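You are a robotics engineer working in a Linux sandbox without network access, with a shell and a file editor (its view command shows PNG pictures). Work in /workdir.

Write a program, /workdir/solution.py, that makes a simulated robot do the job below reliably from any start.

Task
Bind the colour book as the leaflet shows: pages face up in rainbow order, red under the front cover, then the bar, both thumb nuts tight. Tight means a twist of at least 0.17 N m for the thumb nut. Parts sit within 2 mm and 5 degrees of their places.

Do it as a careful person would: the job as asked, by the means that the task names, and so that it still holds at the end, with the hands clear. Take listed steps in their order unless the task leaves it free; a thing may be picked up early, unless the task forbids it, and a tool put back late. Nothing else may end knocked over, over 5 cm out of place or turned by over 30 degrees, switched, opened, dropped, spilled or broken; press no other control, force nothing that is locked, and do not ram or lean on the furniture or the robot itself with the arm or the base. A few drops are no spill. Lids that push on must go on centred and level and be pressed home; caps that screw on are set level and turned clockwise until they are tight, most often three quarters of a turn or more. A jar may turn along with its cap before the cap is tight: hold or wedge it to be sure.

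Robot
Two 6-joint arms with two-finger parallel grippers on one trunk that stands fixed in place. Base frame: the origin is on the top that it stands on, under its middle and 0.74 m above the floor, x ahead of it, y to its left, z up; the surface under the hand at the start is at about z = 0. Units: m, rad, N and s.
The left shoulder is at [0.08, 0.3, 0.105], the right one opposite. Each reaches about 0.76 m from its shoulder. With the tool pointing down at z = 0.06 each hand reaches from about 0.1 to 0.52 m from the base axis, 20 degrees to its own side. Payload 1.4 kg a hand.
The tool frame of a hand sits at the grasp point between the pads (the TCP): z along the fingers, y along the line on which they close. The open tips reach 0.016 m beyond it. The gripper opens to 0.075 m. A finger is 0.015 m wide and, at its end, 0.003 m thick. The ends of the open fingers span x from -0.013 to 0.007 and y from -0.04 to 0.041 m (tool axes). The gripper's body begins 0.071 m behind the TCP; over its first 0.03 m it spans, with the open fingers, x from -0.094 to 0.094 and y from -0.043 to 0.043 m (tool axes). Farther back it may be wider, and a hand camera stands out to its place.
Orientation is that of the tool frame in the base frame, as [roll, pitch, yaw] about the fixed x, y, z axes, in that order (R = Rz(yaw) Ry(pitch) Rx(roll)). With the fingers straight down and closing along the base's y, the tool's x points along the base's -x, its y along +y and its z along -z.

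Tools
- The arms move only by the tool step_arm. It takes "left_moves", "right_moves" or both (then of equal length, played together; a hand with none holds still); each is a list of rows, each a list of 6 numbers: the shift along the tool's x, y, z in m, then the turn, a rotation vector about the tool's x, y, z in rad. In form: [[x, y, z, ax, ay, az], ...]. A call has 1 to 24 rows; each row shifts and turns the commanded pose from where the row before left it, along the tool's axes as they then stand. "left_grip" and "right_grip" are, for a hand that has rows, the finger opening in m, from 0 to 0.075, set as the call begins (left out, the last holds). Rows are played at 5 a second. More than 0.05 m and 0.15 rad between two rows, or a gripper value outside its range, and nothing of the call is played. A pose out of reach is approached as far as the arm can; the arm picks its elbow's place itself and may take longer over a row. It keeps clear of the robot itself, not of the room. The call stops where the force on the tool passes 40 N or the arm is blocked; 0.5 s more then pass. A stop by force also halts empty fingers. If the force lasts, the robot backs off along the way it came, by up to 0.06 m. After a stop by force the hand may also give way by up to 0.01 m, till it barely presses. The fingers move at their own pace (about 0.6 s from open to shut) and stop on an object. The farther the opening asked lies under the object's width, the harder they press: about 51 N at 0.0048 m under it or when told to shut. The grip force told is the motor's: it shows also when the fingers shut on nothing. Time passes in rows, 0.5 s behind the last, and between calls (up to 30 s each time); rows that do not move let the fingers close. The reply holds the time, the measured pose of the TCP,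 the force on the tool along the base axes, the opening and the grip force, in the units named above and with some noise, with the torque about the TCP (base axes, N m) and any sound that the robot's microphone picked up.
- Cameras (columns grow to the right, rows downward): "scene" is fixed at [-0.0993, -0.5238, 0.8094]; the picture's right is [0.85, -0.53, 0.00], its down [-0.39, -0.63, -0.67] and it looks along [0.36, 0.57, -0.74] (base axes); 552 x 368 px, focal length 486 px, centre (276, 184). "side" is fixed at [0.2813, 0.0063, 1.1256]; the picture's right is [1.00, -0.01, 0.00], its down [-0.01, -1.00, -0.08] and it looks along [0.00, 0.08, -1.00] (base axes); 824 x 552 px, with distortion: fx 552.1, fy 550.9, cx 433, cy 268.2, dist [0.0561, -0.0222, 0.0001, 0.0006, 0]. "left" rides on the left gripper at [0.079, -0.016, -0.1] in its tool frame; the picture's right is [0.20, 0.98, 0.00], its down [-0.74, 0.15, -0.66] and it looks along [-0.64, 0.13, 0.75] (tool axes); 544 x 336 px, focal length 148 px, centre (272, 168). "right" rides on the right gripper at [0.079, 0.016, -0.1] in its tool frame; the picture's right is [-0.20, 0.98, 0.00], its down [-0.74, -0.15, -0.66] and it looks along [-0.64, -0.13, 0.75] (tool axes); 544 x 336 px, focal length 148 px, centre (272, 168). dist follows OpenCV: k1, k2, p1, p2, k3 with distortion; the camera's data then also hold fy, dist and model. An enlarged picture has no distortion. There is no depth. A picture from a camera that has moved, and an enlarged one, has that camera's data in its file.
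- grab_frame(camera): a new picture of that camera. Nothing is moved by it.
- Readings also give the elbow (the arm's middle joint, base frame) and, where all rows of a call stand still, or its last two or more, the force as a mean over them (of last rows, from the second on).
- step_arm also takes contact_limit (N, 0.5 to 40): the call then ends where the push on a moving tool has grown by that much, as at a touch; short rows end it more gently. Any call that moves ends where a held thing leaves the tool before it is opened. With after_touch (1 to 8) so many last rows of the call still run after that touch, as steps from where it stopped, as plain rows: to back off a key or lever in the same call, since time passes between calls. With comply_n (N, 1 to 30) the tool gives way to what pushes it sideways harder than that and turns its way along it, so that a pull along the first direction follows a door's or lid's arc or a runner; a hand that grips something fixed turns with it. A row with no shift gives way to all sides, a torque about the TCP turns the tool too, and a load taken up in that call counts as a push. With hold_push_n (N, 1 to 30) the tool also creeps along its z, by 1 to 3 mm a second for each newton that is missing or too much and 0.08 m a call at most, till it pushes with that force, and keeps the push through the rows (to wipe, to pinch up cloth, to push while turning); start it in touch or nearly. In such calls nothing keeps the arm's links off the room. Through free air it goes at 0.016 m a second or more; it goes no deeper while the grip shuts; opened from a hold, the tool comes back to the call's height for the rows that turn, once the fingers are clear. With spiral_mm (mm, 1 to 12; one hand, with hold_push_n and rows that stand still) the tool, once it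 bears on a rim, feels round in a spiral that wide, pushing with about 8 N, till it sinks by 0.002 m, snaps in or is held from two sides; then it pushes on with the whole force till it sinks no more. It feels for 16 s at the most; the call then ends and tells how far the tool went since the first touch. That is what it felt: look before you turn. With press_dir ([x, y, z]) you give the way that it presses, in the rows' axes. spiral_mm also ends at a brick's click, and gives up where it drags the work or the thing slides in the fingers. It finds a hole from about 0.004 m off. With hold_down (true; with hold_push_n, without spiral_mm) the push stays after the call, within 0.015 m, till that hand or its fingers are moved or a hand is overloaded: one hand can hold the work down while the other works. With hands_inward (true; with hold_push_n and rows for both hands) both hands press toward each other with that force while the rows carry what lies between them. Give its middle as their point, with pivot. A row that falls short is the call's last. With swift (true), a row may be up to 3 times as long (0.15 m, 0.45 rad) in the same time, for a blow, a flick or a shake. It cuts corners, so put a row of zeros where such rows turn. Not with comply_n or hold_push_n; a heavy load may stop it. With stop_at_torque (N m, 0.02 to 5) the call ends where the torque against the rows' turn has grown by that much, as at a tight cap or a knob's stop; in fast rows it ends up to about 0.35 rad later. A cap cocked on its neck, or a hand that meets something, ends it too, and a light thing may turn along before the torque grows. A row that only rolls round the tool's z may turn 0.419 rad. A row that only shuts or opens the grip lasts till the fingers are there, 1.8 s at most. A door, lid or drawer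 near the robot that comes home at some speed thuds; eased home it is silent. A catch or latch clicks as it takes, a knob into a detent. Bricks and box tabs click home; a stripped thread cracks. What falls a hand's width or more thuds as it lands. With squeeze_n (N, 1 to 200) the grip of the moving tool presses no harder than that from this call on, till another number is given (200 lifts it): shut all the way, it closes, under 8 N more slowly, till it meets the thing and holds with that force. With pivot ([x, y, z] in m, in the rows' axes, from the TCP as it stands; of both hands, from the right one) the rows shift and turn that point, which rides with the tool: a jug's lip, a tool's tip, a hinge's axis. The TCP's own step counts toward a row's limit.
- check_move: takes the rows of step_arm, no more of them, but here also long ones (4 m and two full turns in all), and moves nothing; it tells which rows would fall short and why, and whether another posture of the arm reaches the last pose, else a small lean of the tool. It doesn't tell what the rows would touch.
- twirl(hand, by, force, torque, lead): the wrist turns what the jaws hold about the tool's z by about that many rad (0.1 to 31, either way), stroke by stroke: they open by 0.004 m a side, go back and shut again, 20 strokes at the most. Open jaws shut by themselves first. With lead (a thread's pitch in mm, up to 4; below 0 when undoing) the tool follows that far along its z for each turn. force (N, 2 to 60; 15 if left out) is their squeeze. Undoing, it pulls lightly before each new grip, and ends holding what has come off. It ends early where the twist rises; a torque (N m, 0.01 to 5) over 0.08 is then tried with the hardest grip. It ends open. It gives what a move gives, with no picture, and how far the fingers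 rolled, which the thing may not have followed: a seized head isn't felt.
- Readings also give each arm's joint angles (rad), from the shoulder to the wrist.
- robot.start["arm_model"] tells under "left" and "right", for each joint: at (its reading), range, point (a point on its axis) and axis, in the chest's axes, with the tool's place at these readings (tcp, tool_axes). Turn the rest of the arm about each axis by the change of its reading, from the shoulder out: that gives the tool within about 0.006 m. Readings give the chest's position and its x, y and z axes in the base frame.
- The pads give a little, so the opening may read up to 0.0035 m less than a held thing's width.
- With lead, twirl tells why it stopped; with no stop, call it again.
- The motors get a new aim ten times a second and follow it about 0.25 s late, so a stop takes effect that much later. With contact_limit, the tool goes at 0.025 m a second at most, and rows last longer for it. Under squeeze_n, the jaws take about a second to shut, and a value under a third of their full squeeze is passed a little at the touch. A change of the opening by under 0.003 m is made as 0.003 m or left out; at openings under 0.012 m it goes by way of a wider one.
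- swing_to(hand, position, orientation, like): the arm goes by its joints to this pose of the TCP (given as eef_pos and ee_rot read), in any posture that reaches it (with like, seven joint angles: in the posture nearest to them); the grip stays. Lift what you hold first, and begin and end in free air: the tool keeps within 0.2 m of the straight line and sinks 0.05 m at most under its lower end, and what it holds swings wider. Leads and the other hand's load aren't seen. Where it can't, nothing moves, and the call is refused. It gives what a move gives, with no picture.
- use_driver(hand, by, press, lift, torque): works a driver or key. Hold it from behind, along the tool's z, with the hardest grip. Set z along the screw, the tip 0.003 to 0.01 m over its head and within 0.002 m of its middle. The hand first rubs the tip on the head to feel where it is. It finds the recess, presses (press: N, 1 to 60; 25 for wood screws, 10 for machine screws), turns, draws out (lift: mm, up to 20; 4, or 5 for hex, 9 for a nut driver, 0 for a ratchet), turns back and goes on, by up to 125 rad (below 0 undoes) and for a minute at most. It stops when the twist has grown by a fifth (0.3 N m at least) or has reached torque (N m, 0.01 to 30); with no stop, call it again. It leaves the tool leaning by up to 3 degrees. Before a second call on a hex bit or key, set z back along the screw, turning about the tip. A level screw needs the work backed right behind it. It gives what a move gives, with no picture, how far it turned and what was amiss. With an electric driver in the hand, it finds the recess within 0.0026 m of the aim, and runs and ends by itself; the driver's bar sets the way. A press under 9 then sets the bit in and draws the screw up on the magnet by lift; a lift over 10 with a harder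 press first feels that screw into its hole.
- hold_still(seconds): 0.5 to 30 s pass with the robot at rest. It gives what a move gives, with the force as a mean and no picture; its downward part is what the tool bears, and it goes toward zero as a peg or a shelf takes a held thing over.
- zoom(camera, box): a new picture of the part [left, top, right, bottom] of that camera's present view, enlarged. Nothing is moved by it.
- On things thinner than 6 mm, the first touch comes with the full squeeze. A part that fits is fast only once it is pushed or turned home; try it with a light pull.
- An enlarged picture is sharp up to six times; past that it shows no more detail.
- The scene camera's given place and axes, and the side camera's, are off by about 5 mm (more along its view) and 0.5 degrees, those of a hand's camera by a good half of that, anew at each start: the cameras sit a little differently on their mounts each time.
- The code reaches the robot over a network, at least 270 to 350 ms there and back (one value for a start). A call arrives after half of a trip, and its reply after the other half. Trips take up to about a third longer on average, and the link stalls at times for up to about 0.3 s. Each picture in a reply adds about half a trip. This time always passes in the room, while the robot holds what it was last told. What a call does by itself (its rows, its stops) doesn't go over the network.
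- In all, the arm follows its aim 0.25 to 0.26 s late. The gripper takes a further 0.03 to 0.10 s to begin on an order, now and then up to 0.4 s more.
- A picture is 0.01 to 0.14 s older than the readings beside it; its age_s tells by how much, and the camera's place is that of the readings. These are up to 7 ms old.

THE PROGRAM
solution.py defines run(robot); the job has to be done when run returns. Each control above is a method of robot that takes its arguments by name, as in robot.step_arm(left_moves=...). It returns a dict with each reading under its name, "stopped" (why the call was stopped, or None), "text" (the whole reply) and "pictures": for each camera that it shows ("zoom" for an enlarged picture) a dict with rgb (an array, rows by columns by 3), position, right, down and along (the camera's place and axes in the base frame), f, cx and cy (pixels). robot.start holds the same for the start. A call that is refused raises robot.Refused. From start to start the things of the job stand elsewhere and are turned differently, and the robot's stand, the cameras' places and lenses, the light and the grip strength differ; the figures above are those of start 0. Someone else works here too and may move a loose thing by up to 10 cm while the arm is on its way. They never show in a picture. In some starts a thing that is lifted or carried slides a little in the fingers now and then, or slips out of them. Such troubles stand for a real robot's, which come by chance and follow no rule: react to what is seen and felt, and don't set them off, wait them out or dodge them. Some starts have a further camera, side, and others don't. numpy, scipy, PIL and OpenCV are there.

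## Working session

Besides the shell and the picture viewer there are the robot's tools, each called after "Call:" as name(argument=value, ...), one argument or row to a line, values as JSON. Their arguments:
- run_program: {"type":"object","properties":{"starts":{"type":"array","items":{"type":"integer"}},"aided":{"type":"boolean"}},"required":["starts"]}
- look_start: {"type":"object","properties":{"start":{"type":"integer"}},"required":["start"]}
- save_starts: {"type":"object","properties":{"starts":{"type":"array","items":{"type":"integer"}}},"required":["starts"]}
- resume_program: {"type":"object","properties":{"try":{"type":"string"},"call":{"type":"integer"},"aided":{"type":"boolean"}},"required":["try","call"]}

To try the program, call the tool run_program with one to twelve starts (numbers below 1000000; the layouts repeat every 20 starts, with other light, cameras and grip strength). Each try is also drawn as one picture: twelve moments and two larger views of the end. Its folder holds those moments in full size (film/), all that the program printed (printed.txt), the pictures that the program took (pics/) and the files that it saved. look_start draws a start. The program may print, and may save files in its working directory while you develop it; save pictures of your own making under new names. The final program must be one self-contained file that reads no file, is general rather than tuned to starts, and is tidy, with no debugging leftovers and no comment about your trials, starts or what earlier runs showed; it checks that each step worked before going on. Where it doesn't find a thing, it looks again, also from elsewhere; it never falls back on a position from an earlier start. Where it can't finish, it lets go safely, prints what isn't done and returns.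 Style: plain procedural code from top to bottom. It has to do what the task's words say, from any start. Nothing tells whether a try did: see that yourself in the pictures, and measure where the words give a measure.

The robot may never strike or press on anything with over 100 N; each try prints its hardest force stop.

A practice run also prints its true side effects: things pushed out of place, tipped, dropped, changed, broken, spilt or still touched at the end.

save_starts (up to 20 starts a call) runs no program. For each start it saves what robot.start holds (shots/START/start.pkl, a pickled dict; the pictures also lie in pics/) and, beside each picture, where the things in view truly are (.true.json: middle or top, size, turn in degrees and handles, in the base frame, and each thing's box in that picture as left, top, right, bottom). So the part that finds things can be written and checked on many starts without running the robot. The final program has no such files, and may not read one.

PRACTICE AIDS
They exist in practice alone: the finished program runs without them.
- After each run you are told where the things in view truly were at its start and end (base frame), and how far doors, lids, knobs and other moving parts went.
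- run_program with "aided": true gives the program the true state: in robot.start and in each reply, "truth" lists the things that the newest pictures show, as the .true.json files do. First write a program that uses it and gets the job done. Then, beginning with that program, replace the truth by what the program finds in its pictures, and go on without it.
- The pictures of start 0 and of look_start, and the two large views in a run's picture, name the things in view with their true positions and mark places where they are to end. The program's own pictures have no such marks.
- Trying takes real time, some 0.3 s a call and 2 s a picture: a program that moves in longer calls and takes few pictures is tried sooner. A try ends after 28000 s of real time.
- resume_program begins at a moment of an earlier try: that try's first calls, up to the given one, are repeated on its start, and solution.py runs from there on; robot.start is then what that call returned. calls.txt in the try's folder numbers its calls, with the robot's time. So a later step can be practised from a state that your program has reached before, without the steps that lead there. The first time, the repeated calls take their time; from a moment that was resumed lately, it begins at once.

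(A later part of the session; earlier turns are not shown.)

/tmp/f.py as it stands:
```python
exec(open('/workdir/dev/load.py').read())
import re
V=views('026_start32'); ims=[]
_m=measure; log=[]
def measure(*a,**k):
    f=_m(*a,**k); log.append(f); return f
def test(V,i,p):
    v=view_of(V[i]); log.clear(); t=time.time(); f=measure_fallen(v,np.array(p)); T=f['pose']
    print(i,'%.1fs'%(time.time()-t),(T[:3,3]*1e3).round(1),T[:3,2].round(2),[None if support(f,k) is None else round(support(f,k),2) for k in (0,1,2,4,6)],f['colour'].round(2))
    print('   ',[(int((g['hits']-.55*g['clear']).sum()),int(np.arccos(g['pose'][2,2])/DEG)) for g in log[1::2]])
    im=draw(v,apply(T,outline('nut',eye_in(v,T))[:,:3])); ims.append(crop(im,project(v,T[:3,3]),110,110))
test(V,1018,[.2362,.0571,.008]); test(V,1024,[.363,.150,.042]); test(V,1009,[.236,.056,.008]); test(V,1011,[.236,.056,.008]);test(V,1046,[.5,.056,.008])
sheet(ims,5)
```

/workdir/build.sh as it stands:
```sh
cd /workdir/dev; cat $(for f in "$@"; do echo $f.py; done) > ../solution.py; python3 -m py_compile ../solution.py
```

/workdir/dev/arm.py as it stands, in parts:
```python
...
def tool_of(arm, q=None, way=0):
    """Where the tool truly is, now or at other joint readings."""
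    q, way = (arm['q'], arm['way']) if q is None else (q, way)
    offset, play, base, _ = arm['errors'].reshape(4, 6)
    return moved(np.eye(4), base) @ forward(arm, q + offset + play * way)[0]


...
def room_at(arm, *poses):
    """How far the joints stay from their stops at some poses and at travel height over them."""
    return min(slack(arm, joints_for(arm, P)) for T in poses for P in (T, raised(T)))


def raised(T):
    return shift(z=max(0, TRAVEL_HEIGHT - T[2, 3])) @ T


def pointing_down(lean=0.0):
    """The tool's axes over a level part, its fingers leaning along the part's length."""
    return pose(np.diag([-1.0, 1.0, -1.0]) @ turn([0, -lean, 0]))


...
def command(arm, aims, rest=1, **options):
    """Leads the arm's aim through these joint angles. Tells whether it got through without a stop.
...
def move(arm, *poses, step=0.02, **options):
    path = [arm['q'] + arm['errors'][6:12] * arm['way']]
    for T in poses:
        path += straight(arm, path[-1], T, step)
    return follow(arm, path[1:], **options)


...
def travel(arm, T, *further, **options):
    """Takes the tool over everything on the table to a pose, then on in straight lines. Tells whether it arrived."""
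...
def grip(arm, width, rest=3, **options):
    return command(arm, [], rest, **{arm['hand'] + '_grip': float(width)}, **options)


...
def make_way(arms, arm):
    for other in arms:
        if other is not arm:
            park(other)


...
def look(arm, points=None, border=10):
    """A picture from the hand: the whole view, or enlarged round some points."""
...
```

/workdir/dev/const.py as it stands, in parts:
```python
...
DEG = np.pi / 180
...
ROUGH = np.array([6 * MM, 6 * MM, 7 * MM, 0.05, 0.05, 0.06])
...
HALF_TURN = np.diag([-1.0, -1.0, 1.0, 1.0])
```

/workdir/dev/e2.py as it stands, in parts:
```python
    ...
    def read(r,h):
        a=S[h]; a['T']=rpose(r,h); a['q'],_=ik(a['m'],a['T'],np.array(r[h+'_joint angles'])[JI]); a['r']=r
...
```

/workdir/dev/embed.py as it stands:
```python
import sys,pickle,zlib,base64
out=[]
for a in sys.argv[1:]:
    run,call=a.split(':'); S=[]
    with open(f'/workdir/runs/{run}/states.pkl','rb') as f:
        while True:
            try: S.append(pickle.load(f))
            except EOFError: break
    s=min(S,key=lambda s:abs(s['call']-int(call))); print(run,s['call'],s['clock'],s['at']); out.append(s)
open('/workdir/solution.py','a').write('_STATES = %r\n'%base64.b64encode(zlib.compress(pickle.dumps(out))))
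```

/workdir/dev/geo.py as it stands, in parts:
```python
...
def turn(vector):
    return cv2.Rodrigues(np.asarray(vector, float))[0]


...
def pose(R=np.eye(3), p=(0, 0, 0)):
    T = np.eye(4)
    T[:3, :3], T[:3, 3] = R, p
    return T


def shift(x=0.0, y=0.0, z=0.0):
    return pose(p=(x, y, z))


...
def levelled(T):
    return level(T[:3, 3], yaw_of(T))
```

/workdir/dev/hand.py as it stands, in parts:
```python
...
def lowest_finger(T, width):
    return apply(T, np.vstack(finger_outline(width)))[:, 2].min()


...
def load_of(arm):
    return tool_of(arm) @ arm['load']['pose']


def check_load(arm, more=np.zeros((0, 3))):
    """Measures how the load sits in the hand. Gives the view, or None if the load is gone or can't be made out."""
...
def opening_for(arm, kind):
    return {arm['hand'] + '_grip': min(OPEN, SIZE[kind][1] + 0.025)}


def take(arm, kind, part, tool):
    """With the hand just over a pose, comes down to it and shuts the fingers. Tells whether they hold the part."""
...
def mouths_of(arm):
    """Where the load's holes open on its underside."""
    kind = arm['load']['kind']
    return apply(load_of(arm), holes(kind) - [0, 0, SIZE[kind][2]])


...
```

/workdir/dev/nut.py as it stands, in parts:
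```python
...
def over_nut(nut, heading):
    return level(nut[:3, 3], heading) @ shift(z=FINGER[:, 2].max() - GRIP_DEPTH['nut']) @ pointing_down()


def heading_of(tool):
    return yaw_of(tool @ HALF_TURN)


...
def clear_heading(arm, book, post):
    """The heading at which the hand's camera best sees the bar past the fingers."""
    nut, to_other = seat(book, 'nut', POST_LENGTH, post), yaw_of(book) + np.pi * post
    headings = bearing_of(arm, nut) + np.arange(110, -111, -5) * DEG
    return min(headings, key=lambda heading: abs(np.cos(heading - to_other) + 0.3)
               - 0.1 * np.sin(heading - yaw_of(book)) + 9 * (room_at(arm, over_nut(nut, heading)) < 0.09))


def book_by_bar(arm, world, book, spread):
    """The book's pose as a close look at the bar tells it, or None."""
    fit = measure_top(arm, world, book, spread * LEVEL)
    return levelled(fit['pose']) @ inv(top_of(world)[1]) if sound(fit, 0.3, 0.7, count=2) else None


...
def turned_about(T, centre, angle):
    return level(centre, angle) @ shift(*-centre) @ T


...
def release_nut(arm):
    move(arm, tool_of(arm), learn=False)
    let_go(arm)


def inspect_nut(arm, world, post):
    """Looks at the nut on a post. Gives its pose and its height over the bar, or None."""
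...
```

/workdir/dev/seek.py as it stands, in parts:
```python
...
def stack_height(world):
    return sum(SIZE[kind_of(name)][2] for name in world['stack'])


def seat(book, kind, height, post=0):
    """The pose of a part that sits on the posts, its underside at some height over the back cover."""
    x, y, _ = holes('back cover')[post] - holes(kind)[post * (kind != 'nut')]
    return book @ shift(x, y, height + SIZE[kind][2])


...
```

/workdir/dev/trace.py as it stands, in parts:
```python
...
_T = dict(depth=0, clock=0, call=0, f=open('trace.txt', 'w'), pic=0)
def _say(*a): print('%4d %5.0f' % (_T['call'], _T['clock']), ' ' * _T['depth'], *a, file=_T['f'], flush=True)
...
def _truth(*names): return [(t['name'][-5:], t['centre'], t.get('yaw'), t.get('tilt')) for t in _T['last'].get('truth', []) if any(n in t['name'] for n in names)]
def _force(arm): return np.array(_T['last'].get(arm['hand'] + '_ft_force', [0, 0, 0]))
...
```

```bash
cd /workdir && grep -h "OVER\|turn_nut" runs/031*/trace.txt | cut -c1-200 | tail -60
```

```text
 890  1654      turn_nut  = 0.0100 to 3.00 press 13 raw 0.11 lag -8.8 F[ 6.3 -3.6 10.7] (281.0 155.8 56.8 y85.5 t178.9) [('g bar', [0.287, 0.205, 0.034], 82.0, 0)]
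 891  1656      turn_nut  = -0.0200 to 3.30 press 12 raw 0.08 lag -7.5 F[ 5.2 -3.   9.4] (279.8 155.5 56.5 y68.1 t178.8) [('g bar', [0.287, 0.205, 0.034], 82.0, 0)]
 892  1659      turn_nut  = 0.0000 to 3.60 press 11 raw 0.10 lag -9.1 F[ 4.6 -2.7  9.3] (279.2 156.2 56.5 y51.0 t178.8) [('g bar', [0.287, 0.205, 0.034], 82.0, 0)]
 893  1660      turn_nut  = -0.0200 to 3.84 press 11 raw 0.08 lag -13.4 F[ 1.6 -5.6  8.4] (278.6 156.7 56.2 y37.4 t179.0) [('g bar', [0.287, 0.205, 0.034], 82.0, 0)]
 906  1687      turn_nut  = 0.0150 to 0.30 press 11 raw 0.09 lag -11.5 F[-3.3  3.1  8.3] (282.3 158.8 55.9 y-119.8 t178.5) [('g bar', [0.287, 0.205, 0.034], 82.0, 0)]
 907  1690      turn_nut  = -0.0100 to 0.60 press 13 raw 0.09 lag -12.3 F[-4.5  4.1  9.4] (283.2 159.1 55.6 y-136.8 t178.4) [('g bar', [0.287, 0.205, 0.034], 82.0, 0)]
 909  1693      turn_nut  = 0.0250 to 0.90 press 11 raw 0.10 lag -12.5 F[-4.1  4.6  7.7] (283.5 157.9 55.7 y-154.0 t178.6) [('g bar', [0.287, 0.205, 0.034], 82.0, 0)]
 910  1695      turn_nut  = -0.0100 to 1.20 press 14 raw 0.09 lag -12.6 F[-2.3  3.3 11.5] (283.7 157.4 55.6 y-171.1 t178.6) [('g bar', [0.287, 0.205, 0.034], 82.0, 0)]
 911  1697      turn_nut  = -0.0200 to 1.50 press 11 raw 0.08 lag -12.4 F[-4.7  4.1  8. ] (283.5 156.3 55.6 y171.7 t178.8) [('g bar', [0.287, 0.205, 0.034], 82.0, 0)]
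 912  1699      turn_nut  = 0.0100 to 1.80 press 11 raw 0.11 lag -9.6 F[-3.4  4.2  3.8] (283.0 155.8 55.8 y154.2 t178.5) [('g bar', [0.287, 0.204, 0.034], 82.0, 0)]
 913  1701      turn_nut  = -0.0200 to 2.10 press 12 raw 0.08 lag -12.0 F[ 4.8 -1.7  7.3] (282.3 154.4 55.5 y137.2 t178.9) [('g bar', [0.287, 0.204, 0.034], 81.0, 0)]
 914  1703      turn_nut  = -0.0300 to 2.40 press 11 raw 0.07 lag -10.8 F[ 6.2 -3.1 10. ] (281.4 153.4 55.5 y119.6 t178.5) [('g bar', [0.287, 0.204, 0.034], 81.0, 0)]
 915  1706      turn_nut  = -0.0200 to 2.70 press 11 raw 0.08 lag -10.2 F[ 5.8 -3.9  8.9] (280.2 153.0 55.4 y102.5 t178.7) [('g bar', [0.287, 0.204, 0.034], 81.0, 0)]
 916  1708      turn_nut  = -0.0100 to 3.00 press 11 raw 0.09 lag -14.7 F[ 5.2 -3.2  8.7] (279.7 153.4 55.3 y85.5 t178.5) [('g bar', [0.287, 0.204, 0.034], 81.0, 0)]
 917  1710      turn_nut  = 0.0000 to 3.30 press 11 raw 0.10 lag -4.1 F[ 7.1 -5.1  9.5] (278.4 153.8 55.1 y67.8 t178.3) [('g bar', [0.287, 0.205, 0.034], 81.0, 0)]
 918  1712      turn_nut  = -0.0200 to 3.60 press 11 raw 0.08 lag -11.1 F[ 5.9 -3.7  9.9] (277.4 154.8 54.8 y50.9 t178.6) [('g bar', [0.286, 0.205, 0.034], 81.0, 0)]
 919  1714      turn_nut  = 0.0200 to 3.84 press 11 raw 0.12 lag -12.2 F[ 3.3 -7.5  8.3] (276.6 155.2 54.8 y37.0 t178.8) [('g bar', [0.286, 0.205, 0.034], 81.0, 0)]
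 933  1742      turn_nut  = 0.0833 to 0.30 press 13 raw 0.16 lag -20.3 F[-4.7  2.2 11. ] (280.7 157.9 55.1 y-119.3 t178.1) [('g bar', [0.288, 0.205, 0.034], 80.0, 1)]
 936  1746      turn_nut  = 0.1867 to 0.59 press 21 raw 0.25 lag -23.8 F[-2.6  3.3 19.2] (282.3 157.6 54.6 y-135.2 t178.4) [('g bar', [0.291, 0.204, 0.033], 77.0, 0)]
 939  1750      turn_nut  = 0.0567 to 0.72 press 31 raw 0.14 lag -8.0 F[-3.9  3.1 23.6] (282.5 157.9 48.7 y-143.7 t177.9) [('g bar', [0.292, 0.204, 0.033], 77.0, 1)]
 940  1752      turn_nut  = 0.0200 to 1.02 press 18 raw 0.12 lag -15.6 F[-4.1  4.  11.4] (283.8 157.5 51.8 y-160.3 t178.3) [('g bar', [0.292, 0.203, 0.033], 77.0, 1)]
 941  1755      turn_nut  = 0.0100 to 1.32 press 13 raw 0.11 lag -15.0 F[-4.5  4.9  8.4] (284.1 156.4 51.8 y-177.5 t178.6) [('g bar', [0.293, 0.203, 0.033], 75.0, 1)]
 942  1757      turn_nut  = 0.0100 to 1.62 press 12 raw 0.11 lag -23.1 F[-2.6  2.7  4.4] (284.3 153.0 52.2 y165.5 t178.3) [('g bar', [0.296, 0.199, 0.033], 72.0, 0)]
 944  1760      turn_nut  = 0.0150 to 1.92 press 12 raw 0.09 lag -21.5 F[-0.4  1.9  1.8] (283.9 151.2 52.2 y148.1 t177.9) [('g bar', [0.298, 0.197, 0.033], 70.0, 0)]
 947  1764      turn_nut  = 0.0400 to 2.22 press 13 raw 0.12 lag -18.2 F[ 5.3 -2.7  8.1] (282.5 149.5 52.0 y130.7 t178.0) [('g bar', [0.298, 0.197, 0.033], 69.0, 0)]
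 948  1766      turn_nut  = 0.0100 to 2.52 press 16 raw 0.11 lag -13.8 F[ 7.6 -3.9 12.4] (281.6 149.1 51.8 y113.3 t177.6) [('g bar', [0.298, 0.197, 0.033], 69.0, 0)]
 949  1768      turn_nut  = 0.0300 to 2.82 press 12 raw 0.13 lag -19.7 F[ 7.2 -3.8  8.3] (280.5 149.3 52.0 y96.4 t177.7) [('g bar', [0.297, 0.197, 0.033], 68.0, 0)]
 950  1770      turn_nut  = -0.0200 to 3.12 press 15 raw 0.08 lag -8.1 F[ 7.3 -3.8 10.8] (278.7 149.4 51.7 y78.4 t177.4) [('g bar', [0.297, 0.197, 0.033], 68.0, 0)]
 953  1775      turn_nut  = 0.1400 to 3.42 press 11 raw 0.20 lag -25.2 F[ 6.1 -3.6  8. ] (276.7 152.6 52.2 y62.4 t177.9) [('g bar', [0.306, 0.194, 0.034], 54.0, 0)]
 956  1779      turn_nut  = 0.3467 to 3.62 press 28 raw 0.41 lag -42.5 F[ 3.2 -2.4 19.2] (273.0 154.3 48.6 y52.0 t177.6) [('g bar', [0.311, 0.19, 0.033], 46.0, 0)]
1046  1890  OVER 0 1 0.052 [0 0 0] [('g bar', 46.0), ('b nut', 116.0), ('b nut', -147.0)] []
1051  1896  OVER 0 2 0.043 [0 0 0] [('g bar', 45.0), ('b nut', 114.0), ('b nut', -148.0)] []
1056  1902  OVER 0 3 0.048 [0 0 0] [('g bar', 45.0), ('b nut', 110.0), ('b nut', -148.0)] []
1061  1908  OVER 0 4 0.025 [0 0 0] [('g bar', 45.0), ('b nut', 108.0), ('b nut', -148.0)] []
1066  1913  OVER 0 5 0.065 [0 0 0] [('g bar', 45.0), ('b nut', 105.0), ('b nut', -148.0)] []
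1071  1919  OVER 0 6 0.050 [0 0 0] [('g bar', 45.0), ('b nut', 102.0), ('b nut', -148.0)] []
1076  1925  OVER 0 7 0.040 [0 0 0] [('g bar', 45.0), ('b nut', 99.0), ('b nut', -148.0)] []
1081  1931  OVER 0 8 0.040 [0 0 0] [('g bar', 44.0), ('b nut', 96.0), ('b nut', -148.0)] []
1086  1936  OVER 0 9 0.040 [0 0 0] [('g bar', 44.0), ('b nut', 93.0), ('b nut', -149.0)] []
1091  1942  OVER 0 10 0.060 [0 0 0] [('g bar', 44.0), ('b nut', 91.0), ('b nut', -149.0)] []
1096  1948  OVER 0 11 0.040 [0 0 0] [('g bar', 44.0), ('b nut', 87.0), ('b nut', -149.0)] []
1101  1954  OVER 0 12 0.015 [0 0 0] [('g bar', 44.0), ('b nut', 85.0), ('b nut', -149.0)] []
1106  1960  OVER 0 13 0.047 [0 0 0] [('g bar', 43.0), ('b nut', 82.0), ('b nut', -149.0)] []
1111  1965  OVER 0 14 -0.027 [0 0 0] [('g bar', 43.0), ('b nut', 79.0), ('b nut', -149.0)] []
1116  1971  OVER 0 15 0.030 [0 0 0] [('g bar', 43.0), ('b nut', 76.0), ('b nut', -150.0)] []
1134  2006  OVER 1 1 0.045 [0 0 0] [('g bar', 43.0), ('b nut', 76.0), ('b nut', -150.0)] []
1139  2012  OVER 1 2 0.038 [0 0 0] [('g bar', 43.0), ('b nut', 76.0), ('b nut', -152.0)] []
1144  2018  OVER 1 3 0.040 [0 0 0] [('g bar', 42.0), ('b nut', 76.0), ('b nut', -155.0)] []
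1149  2023  OVER 1 4 0.038 [0 0 0] [('g bar', 42.0), ('b nut', 76.0), ('b nut', -158.0)] []
1154  2029  OVER 1 5 0.038 [0 0 0] [('g bar', 42.0), ('b nut', 75.0), ('b nut', -161.0)] []
1159  2035  OVER 1 6 0.030 [0 0 0] [('g bar', 42.0), ('b nut', 75.0), ('b nut', -162.0)] []
1164  2040  OVER 1 7 0.110 [0 0 0] [('g bar', 41.0), ('b nut', 74.0), ('b nut', -163.0)] []
1169  2046  OVER 1 8 0.103 [0 0 0] [('g bar', 41.0), ('b nut', 74.0), ('b nut', -164.0)] []
1174  2052  OVER 1 9 0.078 [0 0 0] [('g bar', 40.0), ('b nut', 74.0), ('b nut', -164.0)] []
1179  2057  OVER 1 10 0.055 [0 0 0] [('g bar', 40.0), ('b nut', 73.0), ('b nut', -164.0)] []
1184  2063  OVER 1 11 -0.010 [0 0 0] [('g bar', 40.0), ('b nut', 73.0), ('b nut', -164.0)] []
1189  2069  OVER 1 12 -0.062 [0 0 0] [('g bar', 40.0), ('b nut', 74.0), ('b nut', -164.0)] []
1194  2074  OVER 1 13 0.000 [0 0 0] [('g bar', 40.0), ('b nut', 73.0), ('b nut', -164.0)] []
1199  2080  OVER 1 14 0.147 [0 0 0] [('g bar', 40.0), ('b nut', 73.0), ('b nut', -165.0)] []
1204  2086  OVER 1 15 0.270 [0 0 0] [('g bar', 38.0), ('b nut', 72.0), ('b nut', -166.0)] []
```

```bash
cd /workdir && cat > dev/e12.py <<'EOF'


def wedge(arm, world):
    book = world['book']
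    travel(arm, raised(over_nut(seat(book, 'nut', stack_height(world), 1), clear_heading(arm, book, 1))), right_grip=0.075)
    book = book_by_bar(arm, world, book, ROUGH)
    tool = pointing_down(35 * DEG)
    tool = shift(z=-lowest_finger(tool, 0)) @ tool
    tool = book @ shift(0.062, 0, 0.006) @ HALF_TURN @ tool
    _say('OVER wedge', room_at(arm, tool))
    travel(arm, shift(z=0.035) @ tool, tool, learn=False)
    grip(arm, 0.057)


def probe(arm, world, post, step, n, press, heading):
    nut = world['nut pose']
    tool = over_nut(nut, heading)
    travel(arm, shift(z=0.004) @ tool, learn=False, **opening_for(arm, 'nut'))
    take(arm, 'nut', nut, tool); check_load(arm)
    tool, centre = tool_of(arm), mouths_of(arm)[0]
    for k in range(0, n):
        if not move(arm, turned_about(tool, centre, -step * k), learn=False, push=press): break
        r = [arm['twist']]
        for _ in range(2): command(arm, []); r.append(arm['twist'])
        F, G = _force(arm), _T['last']['left_gripper_force']
        look(arm)
        tr = {t[0] + str(t[1][2] > 0.03): t[2] for t in _truth('bar', 'nut')}
        _say('OVER', k, 'raw %.3f lag %.1f' % (np.mean(r), (arm['aims'] - arm['q'])[5] * 1e3), F, 'G%.0f w%.1f z%.1f hand %.1f' % (G, arm['width'] * 1e3, tool_of(arm)[2, 3] * 1e3, heading_of(tool_of(arm)) / DEG),
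             'nut', tr.get('b nutTrue'), 'bar', tr.get('g barTrue'), 'rel', tr.get('b nutTrue', 0) - tr.get('g barTrue', 0))
    check_load(arm)
    if arm['load']: world['nut pose'] = levelled(load_of(arm))
    release_nut(arm)


def experiment(arms, world):
    L, R = arms
    make_way(arms, L)
    world['nut pose'], height = inspect_nut(L, world, 0)
    _say('OVER free', np.median(L['twists']), height)
    make_way(arms, R)
    wedge(R, world)
    probe(L, world, 0, 0.06, 12, 0, 30 * DEG)
    probe(L, world, 0, -0.1, 12, 0, -35 * DEG)
    probe(L, world, 0, -0.1, 12, 0, -35 * DEG)
    probe(L, world, 0, 0.1, 12, 0, 30 * DEG)
    probe(L, world, 0, 0.1, 12, 0, 30 * DEG)
    probe(L, world, 0, 0.1, 12, 0, 30 * DEG)
EOF
sh build.sh const geo vis det arm seek hand nut trace e12 && python3 dev/embed.py 029_start45:861; grep -h "turn_nut" runs/029_start45/trace.txt | awk '$1<861' | tail -5 | cut -c1-160
```

```text
029_start45 861 1482.7 ('add_nut', 1)
 837  1439      turn_nut  = 0.1550 to 3.84 press 17 raw 0.27 lag -28.0 F[ 1.9 -2.6 14. ] (328.2 55.5 54.2 y28.7 t179.3) 
 850  1466      turn_nut  = 0.1600 to 0.15 press 20 raw 0.28 lag -37.0 F[-4.3  1.8 17.9] (330.5 56.7 51.9 y-119.7 t177.3) 
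 851  1468      turn_nut  = 0.2000 to 0.30 press 21 raw 0.32 lag -36.3 F[-3.5  1.3 19.1] (330.0 57.1 51.7 y-128.2 t177.5) 
 852  1471      turn_nut  = 0.1700 to 0.39 press 23 raw 0.29 lag -35.8 F[-4.1  3.2 18.1] (328.5 58.0 51.7 y-133.6 t177.7) 
 853  1473      turn_nut  = 0.2600 to 0.53 press 21 raw 0.38 lag -46.2 F[-3.   3.2 20.4] (329.9 58.5 51.4 y-140.3 t177.4) 
```

Call:
resume_program(
  try="029_start45",
  call=861,
  aided=true,
)

```text
start 45: the program ran to its end; ended at 1948 s after 355 calls; force stops 0; side effects: cb cover is still touched; cb orange is still touched; picture: runs/033_start45/film.png
truly, at the start (base frame, m): back cover middle [0.347, -0.005, 0.024], turned -90.0 degrees; pink page middle [0.364, 0.222, 0.016], turned -1.0 degrees; purple page middle [0.39, -0.411, 0.016], turned 0.0 degrees; blue page middle [0.39, -0.159, 0.016], turned 0.0 degrees; green page middle [0.366, 0.39, 0.016], turned -1.0 degrees; yellow page middle [0.362, 0.138, 0.016], turned -1.0 degrees; orange page middle [0.39, -0.327, 0.016], turned 0.0 degrees; red page middle [0.365, 0.306, 0.016], turned -1.0 degrees; front cover middle [0.39, -0.243, 0.016], turned 0.0 degrees; binding bar middle [0.239, 0.216, 0.01], turned -91.0 degrees; thumb nut middle [0.265, -0.175, 0.012], turned 180.0 degrees; thumb nut middle [0.249, -0.254, 0.012], turned -29.0 degrees; right page board middle [0.35, -0.285, 0.007], turned -90.0 degrees; left page board middle [0.324, 0.265, 0.007], turned -91.0 degrees; blue t-shirt middle [0.611, 0.389, 0.036], its own corners (two of the hem, then the upper outer ends) [[0.532, 0.385, 0.005], [0.604, 0.393, 0.005], [0.66, 0.291, 0.005], [0.556, 0.466, 0.005]], the middle of its top edge [0.695, 0.367, 0.009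], 21% lying open; washing basket middle [0.608, 0.38, 0.03], turned -90.0 degrees
truly, at the end (base frame, m): back cover middle [0.303, 0.023, 0.024], turned -114.0 degrees; pink page middle [0.303, 0.022, 0.006], turned -113.0 degrees; purple page middle [0.303, 0.022, 0.009], turned -114.0 degrees; blue page middle [0.303, 0.022, 0.012], turned -113.0 degrees; green page middle [0.303, 0.023, 0.015], turned -114.0 degrees; yellow page middle [0.303, 0.023, 0.018], turned -113.0 degrees; orange page middle [0.303, 0.023, 0.021], turned -113.0 degrees; red page middle [0.303, 0.023, 0.024], turned -113.0 degrees; front cover middle [0.303, 0.023, 0.028], turned -113.0 degrees; binding bar middle [0.319, 0.016, 0.034], turned -113.0 degrees; thumb nut middle [0.339, 0.059, 0.044], turned -97.0 degrees; thumb nut middle [0.249, -0.254, 0.012], turned -29.0 degrees; left page board middle [0.324, 0.269, 0.007], turned -91.0 degrees; right page board middle [0.35, -0.285, 0.007], turned -90.0 degrees; colour book leaflet middle [0.602, -0.028, 0.133], turned -87.0 degrees; washing basket middle [0.608, 0.38, 0.03], turned -90.0 degrees
```

```bash
cd /workdir && grep -h "OVER\|TEXT\|STOP" runs/033*/trace.txt | cut -c1-150
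```

```text
 864  1486  OVER free 0.12 -0.000475472934411747
 868  1497  OVER wedge 0.7718208664721877
 880  1521  OVER 0 raw 0.007 lag -0.9 [ 3.  -2.2  1. ] G52 w23.8 z57.3 hand 29.7 nut -55.0 bar -107.0 rel 52.0
 884  1526  OVER 1 raw 0.240 lag -30.9 [-6.4  5.5 -1. ] G52 w23.8 z56.6 hand 27.1 nut -57.0 bar -109.0 rel 52.0
 888  1530  OVER 2 raw 0.257 lag -33.3 [-9.   4.7 -2.4] G52 w23.8 z56.9 hand 24.1 nut -60.0 bar -111.0 rel 51.0
 892  1535  OVER 3 raw 0.333 lag -45.3 [-1.3  1.2  0.5] G52 w23.5 z57.2 hand 21.4 nut -61.0 bar -112.0 rel 51.0
 896  1540  OVER 4 raw 0.280 lag -36.4 [-5.3  3.7  0.8] G52 w23.5 z57.2 hand 17.4 nut -62.0 bar -113.0 rel 51.0
 900  1544  OVER 5 raw 0.177 lag -21.2 [-4.9  4.2 -0.2] G52 w23.0 z57.0 hand 13.2 nut -61.0 bar -112.0 rel 51.0
 904  1549  OVER 6 raw 0.073 lag -13.8 [-5.   4.6 -0.7] G52 w22.4 z57.0 hand 9.3 nut -60.0 bar -111.0 rel 51.0
 908  1554  OVER 7 raw 0.220 lag -31.5 [-5.9  6.  -0.9] G52 w22.1 z57.0 hand 6.9 nut -61.0 bar -111.0 rel 50.0
 912  1558  OVER 8 raw 0.367 lag -46.2 [-5.3  4.3  0.2] G52 w22.1 z57.1 hand 4.3 nut -62.0 bar -113.0 rel 51.0
 916  1563  OVER 9 raw 0.273 lag -32.4 [-3.9  2.6 -0.3] G52 w22.1 z56.7 hand -0.0 nut -66.0 bar -113.0 rel 47.0
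 920  1568  OVER 10 raw 0.303 lag -30.6 [-5.4  5.1  0.2] G52 w22.1 z56.7 hand -3.5 nut -69.0 bar -114.0 rel 45.0
 924  1573  OVER 11 raw 0.257 lag -31.1 [-7.4  5.8 -0.5] G52 w22.1 z56.6 hand -7.0 nut -72.0 bar -114.0 rel 42.0
 938  1594  OVER 0 raw -0.007 lag -0.6 [ 0.7 -1.1 -0.8] G52 w23.5 z56.8 hand -34.5 nut -72.0 bar -114.0 rel 42.0
 942  1599  OVER 1 raw -0.210 lag 21.5 [ 6.7 -7.7  2. ] G52 w23.5 z55.6 hand -29.8 nut -67.0 bar -109.0 rel 42.0
 946  1604  OVER 2 raw -0.240 lag 24.4 [ 4.6 -7.   0. ] G51 w23.5 z56.0 hand -24.4 nut -62.0 bar -105.0 rel 43.0
 950  1609  OVER 3 raw -0.190 lag 23.1 [ 5.1 -6.7  0.8] G52 w23.5 z56.2 hand -18.5 nut -56.0 bar -103.0 rel 47.0
 954  1614  OVER 4 raw -0.243 lag 27.1 [ 6.6 -8.8  1.1] G52 w23.5 z56.2 hand -12.9 nut -50.0 bar -103.0 rel 53.0
 958  1618  OVER 5 raw -0.270 lag 32.1 [ 6.  -7.9  1.7] G52 w23.5 z56.3 hand -7.4 nut -45.0 bar -103.0 rel 58.0
 962  1623  OVER 6 raw -0.257 lag 29.7 [ 6.6 -7.4  2.6] G52 w23.5 z56.1 hand -1.6 nut -39.0 bar -103.0 rel 64.0
 966  1628  OVER 7 raw -0.210 lag 27.7 [ 4.8 -4.2  1.7] G52 w23.5 z55.9 hand 4.3 nut -33.0 bar -103.0 rel 70.0
 970  1632  OVER 8 raw -0.187 lag 26.7 [ 3.4 -5.7  1.2] G52 w23.5 z56.1 hand 10.2 nut -27.0 bar -103.0 rel 76.0
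 974  1637  OVER 9 raw -0.170 lag 24.7 [ 4.3 -5.   1.1] G53 w23.5 z56.1 hand 16.0 nut -22.0 bar -103.0 rel 81.0
 978  1642  OVER 10 raw -0.217 lag 26.5 [ 4.6 -4.9  1.1] G52 w23.5 z55.8 hand 21.6 nut -16.0 bar -103.0 rel 87.0
 982  1647  OVER 11 raw -0.180 lag 25.0 [ 6.4 -6.1  1.2] G53 w23.5 z56.0 hand 27.5 nut -10.0 bar -103.0 rel 93.0
 996  1670  OVER 0 raw -0.013 lag -0.3 [ 0.1  0.9 -0.7] G51 w22.1 z57.4 hand -35.0 nut -11.0 bar -104.0 rel 93.0
1000  1675  OVER 1 raw -0.260 lag 25.9 [ 1.4 -2.7  2.4] G52 w22.1 z57.2 hand -30.6 nut -7.0 bar -101.0 rel 94.0
1004  1679  OVER 2 raw -0.320 lag 28.0 [ 4.2 -6.2  1.1] G52 w22.1 z56.4 hand -25.0 nut -1.0 bar -99.0 rel 98.0
1008  1684  OVER 3 raw -0.360 lag 34.6 [-4.3  2.1 -1.2] G52 w22.1 z56.1 hand -19.6 nut 4.0 bar -99.0 rel 103.0
1012  1689  OVER 4 raw -0.277 lag 25.9 [ 7.8 -6.8  2.2] G52 w22.1 z57.0 hand -13.2 nut 10.0 bar -100.0 rel 110.0
1016  1693  OVER 5 raw -0.230 lag 28.6 [ 6.5 -6.1  0.7] G52 w22.1 z56.7 hand -7.7 nut 16.0 bar -100.0 rel 116.0
1020  1698  OVER 6 raw -0.200 lag 24.9 [ 7.8 -6.   1.4] G52 w22.1 z57.0 hand -1.6 nut 22.0 bar -101.0 rel 123.0
1024  1703  OVER 7 raw -0.173 lag 21.7 [ 7.6 -6.   1.3] G52 w22.1 z56.8 hand 4.4 nut 28.0 bar -101.0 rel 129.0
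1028  1708  OVER 8 raw -0.130 lag 16.8 [ 7.6 -6.9  1.5] G52 w22.1 z57.1 hand 10.4 nut 34.0 bar -101.0 rel 135.0
1032  1713  OVER 9 raw -0.130 lag 20.3 [ 7.  -5.8  0.7] G51 w22.1 z56.9 hand 15.9 nut 39.0 bar -101.0 rel 140.0
1036  1717  OVER 10 raw -0.127 lag 19.1 [ 7.9 -5.6  2.3] G52 w22.1 z57.3 hand 21.7 nut 45.0 bar -102.0 rel 147.0
1040  1722  OVER 11 raw -0.120 lag 13.2 [ 6.7 -5.1  1.2] G52 w22.1 z57.2 hand 27.7 nut 51.0 bar -102.0 rel 153.0
1053  1742  OVER 0 raw 0.007 lag -0.6 [ 3.8 -2.1  1.1] G52 w22.1 z59.8 hand 30.3 nut 52.0 bar -101.0 rel 153.0
1057  1746  OVER 1 raw 0.087 lag -9.9 [-7.8  6.3 -2.8] G52 w22.1 z59.1 hand 24.4 nut 46.0 bar -101.0 rel 147.0
1061  1751  OVER 2 raw 0.090 lag -15.3 [-7.9  5.9 -2.7] G52 w22.1 z59.2 hand 19.0 nut 41.0 bar -102.0 rel 143.0
1065  1756  OVER 3 raw 0.103 lag -17.9 [-3.   3.3 -0.8] G52 w22.1 z59.2 hand 13.5 nut 35.0 bar -102.0 rel 137.0
1069  1761  OVER 4 raw 0.143 lag -17.1 [-5.9  5.3 -1.3] G52 w22.1 z59.1 hand 7.7 nut 30.0 bar -102.0 rel 132.0
1073  1766  OVER 5 raw 0.117 lag -16.5 [-7.   7.  -2.4] G52 w22.1 z59.0 hand 2.0 nut 24.0 bar -102.0 rel 126.0
1077  1770  OVER 6 raw 0.153 lag -25.4 [-6.7  6.8 -1.8] G52 w22.1 z59.1 hand -3.3 nut 19.0 bar -103.0 rel 122.0
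1081  1775  OVER 7 raw 0.127 lag -16.9 [-4.1  3.9 -2. ] G52 w22.1 z59.1 hand -9.5 nut 13.0 bar -105.0 rel 118.0
1085  1780  OVER 8 raw 0.203 lag -22.4 [-5.8  5.7 -0.8] G52 w22.1 z59.1 hand -14.9 nut 8.0 bar -105.0 rel 113.0
1089  1784  OVER 9 raw 0.240 lag -22.8 [-6.9  5.8 -1.9] G52 w22.1 z59.0 hand -20.6 nut 2.0 bar -106.0 rel 108.0
1093  1789  OVER 10 raw 0.233 lag -26.8 [-7.5  6.4 -2.8] G52 w22.1 z59.0 hand -26.0 nut -3.0 bar -107.0 rel 104.0
1097  1794  OVER 11 raw 0.253 lag -29.0 [-6.5  5.8 -2.6] G52 w22.1 z59.1 hand -31.7 nut -8.0 bar -107.0 rel 99.0
1110  1815  OVER 0 raw 0.000 lag -1.1 [-0.4  0.4 -0.5] G52 w23.5 z59.4 hand 29.8 nut -7.0 bar -106.0 rel 99.0
1114  1820  OVER 1 raw 0.250 lag -36.4 [-3.8  4.5 -0.6] G52 w23.5 z58.9 hand 25.6 nut -11.0 bar -107.0 rel 96.0
1118  1824  OVER 2 raw 0.190 lag -30.8 [-3.9  4.7 -2.1] G50 w23.5 z59.1 hand 19.5 nut -14.0 bar -109.0 rel 95.0
1122  1829  OVER 3 raw 0.060 lag -6.3 [-6.8  6.  -1.3] G46 w22.7 z58.8 hand 12.3 nut -13.0 bar -109.0 rel 96.0
1126  1834  OVER 4 raw 0.223 lag -23.1 [-5.5  4.7 -1.6] G44 w22.1 z58.9 hand 7.6 nut -15.0 bar -109.0 rel 94.0
1130  1838  OVER 5 raw 0.290 lag -36.1 [-6.1  6.3 -2.7] G44 w22.1 z59.0 hand 2.7 nut -19.0 bar -111.0 rel 92.0
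1134  1843  OVER 6 raw 0.257 lag -27.8 [-6.4  5.2 -1.6] G44 w22.1 z59.1 hand -3.6 nut -24.0 bar -113.0 rel 89.0
1138  1848  OVER 7 raw 0.257 lag -30.6 [-5.4  7.1 -1.4] G44 w22.1 z58.8 hand -9.1 nut -30.0 bar -113.0 rel 83.0
1142  1853  OVER 8 raw 0.243 lag -26.8 [-3.4  4.   0. ] G44 w22.1 z58.7 hand -15.1 nut -36.0 bar -113.0 rel 77.0
1146  1857  OVER 9 raw 0.207 lag -24.1 [-5.3  5.   0.7] G44 w22.1 z59.0 hand -20.9 nut -42.0 bar -113.0 rel 71.0
1150  1862  OVER 10 raw 0.207 lag -17.6 [-4.3  5.2  0.6] G44 w22.1 z58.8 hand -26.9 nut -48.0 bar -113.0 rel 65.0
1154  1867  OVER 11 raw 0.173 lag -22.9 [-5.2  7.4  0.2] G44 w22.1 z58.6 hand -32.4 nut -53.0 bar -113.0 rel 60.0
1167  1888  OVER 0 raw 0.027 lag -0.7 [ 2.2 -1.6  2. ] G52 w23.8 z57.5 hand 29.9 nut -52.0 bar -112.0 rel 60.0
1171  1893  OVER 1 raw 0.203 lag -28.1 [-5.7  6.  -2.2] G52 w23.5 z56.5 hand 25.2 nut -55.0 bar -113.0 rel 58.0
1175  1898  OVER 2 raw 0.170 lag -17.2 [-8.1  6.7 -2.6] G52 w23.0 z56.3 hand 18.9 nut -56.0 bar -113.0 rel 57.0
1179  1902  OVER 3 raw 0.137 lag -15.4 [-3.4  4.8 -2. ] G52 w22.4 z56.3 hand 13.3 nut -56.0 bar -113.0 rel 57.0
1183  1907  OVER 4 raw 0.230 lag -21.0 [-6.2  5.9 -1.9] G52 w22.1 z56.3 hand 7.9 nut -59.0 bar -113.0 rel 54.0
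1187  1912  OVER 5 raw 0.227 lag -22.2 [-2.2  4.2 -1.2] G52 w22.1 z56.4 hand 2.1 nut -65.0 bar -113.0 rel 48.0
1191  1916  OVER 6 raw 0.213 lag -23.7 [-6.5  6.5 -1.4] G52 w22.1 z56.5 hand -3.6 nut -70.0 bar -114.0 rel 44.0
1195  1921  OVER 7 raw 0.240 lag -20.6 [-7.1  6.  -0.2] G52 w22.1 z56.2 hand -9.5 nut -76.0 bar -114.0 rel 38.0
1199  1926  OVER 8 raw 0.253 lag -22.2 [-7.   7.4 -0.3] G53 w22.1 z56.3 hand -15.1 nut -81.0 bar -114.0 rel 33.0
1203  1930  OVER 9 raw 0.240 lag -22.0 [ 1.6 -1.1  1.7] G52 w22.1 z56.5 hand -20.9 nut -87.0 bar -114.0 rel 27.0
1207  1935  OVER 10 raw 0.197 lag -21.4 [-3.1  4.2  0.4] G52 w22.1 z56.3 hand -26.8 nut -93.0 bar -114.0 rel 21.0
1211  1940  OVER 11 raw 0.240 lag -23.9 [ 3.1 -1.9  2.1] G52 w22.1 z56.8 hand -32.5 nut -98.0 bar -114.0 rel 16.0
```

```bash
cd /workdir && python3 - <<'EOF'
s=open('dev/e12.py').read()
a=s.index("    tool = pointing_down(35"); b=s.index("def probe")
s=s[:a]+'''    tool = book @ shift(0.058, -0.033, 0.001) @ pose(turn([40 * DEG, 0, 0])) @ HALF_TURN @ shift(z=0.0157) @ pointing_down()
    _say('OVER wedge', room_at(arm, tool), tool[:3, 2] * 100)
    travel(arm, shift(z=0.035) @ tool, tool, learn=False, right_grip=0.0)
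    _say('OVER wedge low', lowest_finger(tool_of(arm), 0), _force(arm))


'''+s[b:]
a=s.index("    probe(L, world, 0, 0.06")
s=s[:a]+'''    probe(L, world, 0, 0.08, 16, 3, 30 * DEG)
    probe(L, world, 0, 0.08, 16, 3, 30 * DEG)
    probe(L, world, 0, 0.08, 16, 3, -60 * DEG)
    probe(L, world, 0, 0.15, 20, 3, 30 * DEG)
'''
open('dev/e13.py','w').write(s)
EOF
sh build.sh const geo vis det arm seek hand nut trace e13 && python3 dev/embed.py 029_start45:861
```

```text
029_start45 861 1482.7 ('add_nut', 1)
```

Call:
resume_program(
  try="029_start45",
  call=861,
  aided=true,
)

```text
start 45: the program ran to its end; ended at 1889 s after 311 calls; force stops 0; side effects: none; picture: runs/034_start45/film.png
truly, at the start (base frame, m): back cover middle [0.347, -0.005, 0.024], turned -90.0 degrees; pink page middle [0.364, 0.222, 0.016], turned -1.0 degrees; purple page middle [0.39, -0.411, 0.016], turned 0.0 degrees; blue page middle [0.39, -0.159, 0.016], turned 0.0 degrees; green page middle [0.366, 0.39, 0.016], turned -1.0 degrees; yellow page middle [0.362, 0.138, 0.016], turned -1.0 degrees; orange page middle [0.39, -0.327, 0.016], turned 0.0 degrees; red page middle [0.365, 0.306, 0.016], turned -1.0 degrees; front cover middle [0.39, -0.243, 0.016], turned 0.0 degrees; binding bar middle [0.239, 0.216, 0.01], turned -91.0 degrees; thumb nut middle [0.265, -0.175, 0.012], turned 180.0 degrees; thumb nut middle [0.249, -0.254, 0.012], turned -29.0 degrees; right page board middle [0.35, -0.285, 0.007], turned -90.0 degrees; left page board middle [0.324, 0.265, 0.007], turned -91.0 degrees; blue t-shirt middle [0.611, 0.389, 0.036], its own corners (two of the hem, then the upper outer ends) [[0.532, 0.385, 0.005], [0.604, 0.393, 0.005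], [0.66, 0.291, 0.005], [0.556, 0.466, 0.005]], the middle of its top edge [0.695, 0.367, 0.009], 21% lying open; washing basket middle [0.608, 0.38, 0.03], turned -90.0 degrees
truly, at the end (base frame, m): back cover middle [0.329, 0.003, 0.024], turned -146.0 degrees; pink page middle [0.328, 0.003, 0.006], turned -145.0 degrees; purple page middle [0.329, 0.003, 0.009], turned -145.0 degrees; blue page middle [0.329, 0.003, 0.012], turned -145.0 degrees; green page middle [0.329, 0.004, 0.015], turned -145.0 degrees; yellow page middle [0.329, 0.003, 0.018], turned -145.0 degrees; orange page middle [0.329, 0.003, 0.021], turned -145.0 degrees; red page middle [0.329, 0.004, 0.024], turned -145.0 degrees; front cover middle [0.329, 0.004, 0.028], turned -146.0 degrees; binding bar middle [0.339, -0.011, 0.034], turned -146.0 degrees; thumb nut middle [0.379, 0.016, 0.043], turned 99.0 degrees; thumb nut middle [0.249, -0.254, 0.012], turned -29.0 degrees; left page board middle [0.325, 0.269, 0.007], turned -91.0 degrees; colour book leaflet middle [0.602, -0.028, 0.133], turned -87.0 degrees; right page board middle [0.35, -0.285, 0.007], turned -90.0 degrees; washing basket middle [0.608, 0.38, 0.03], turned -90.0 degrees
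```

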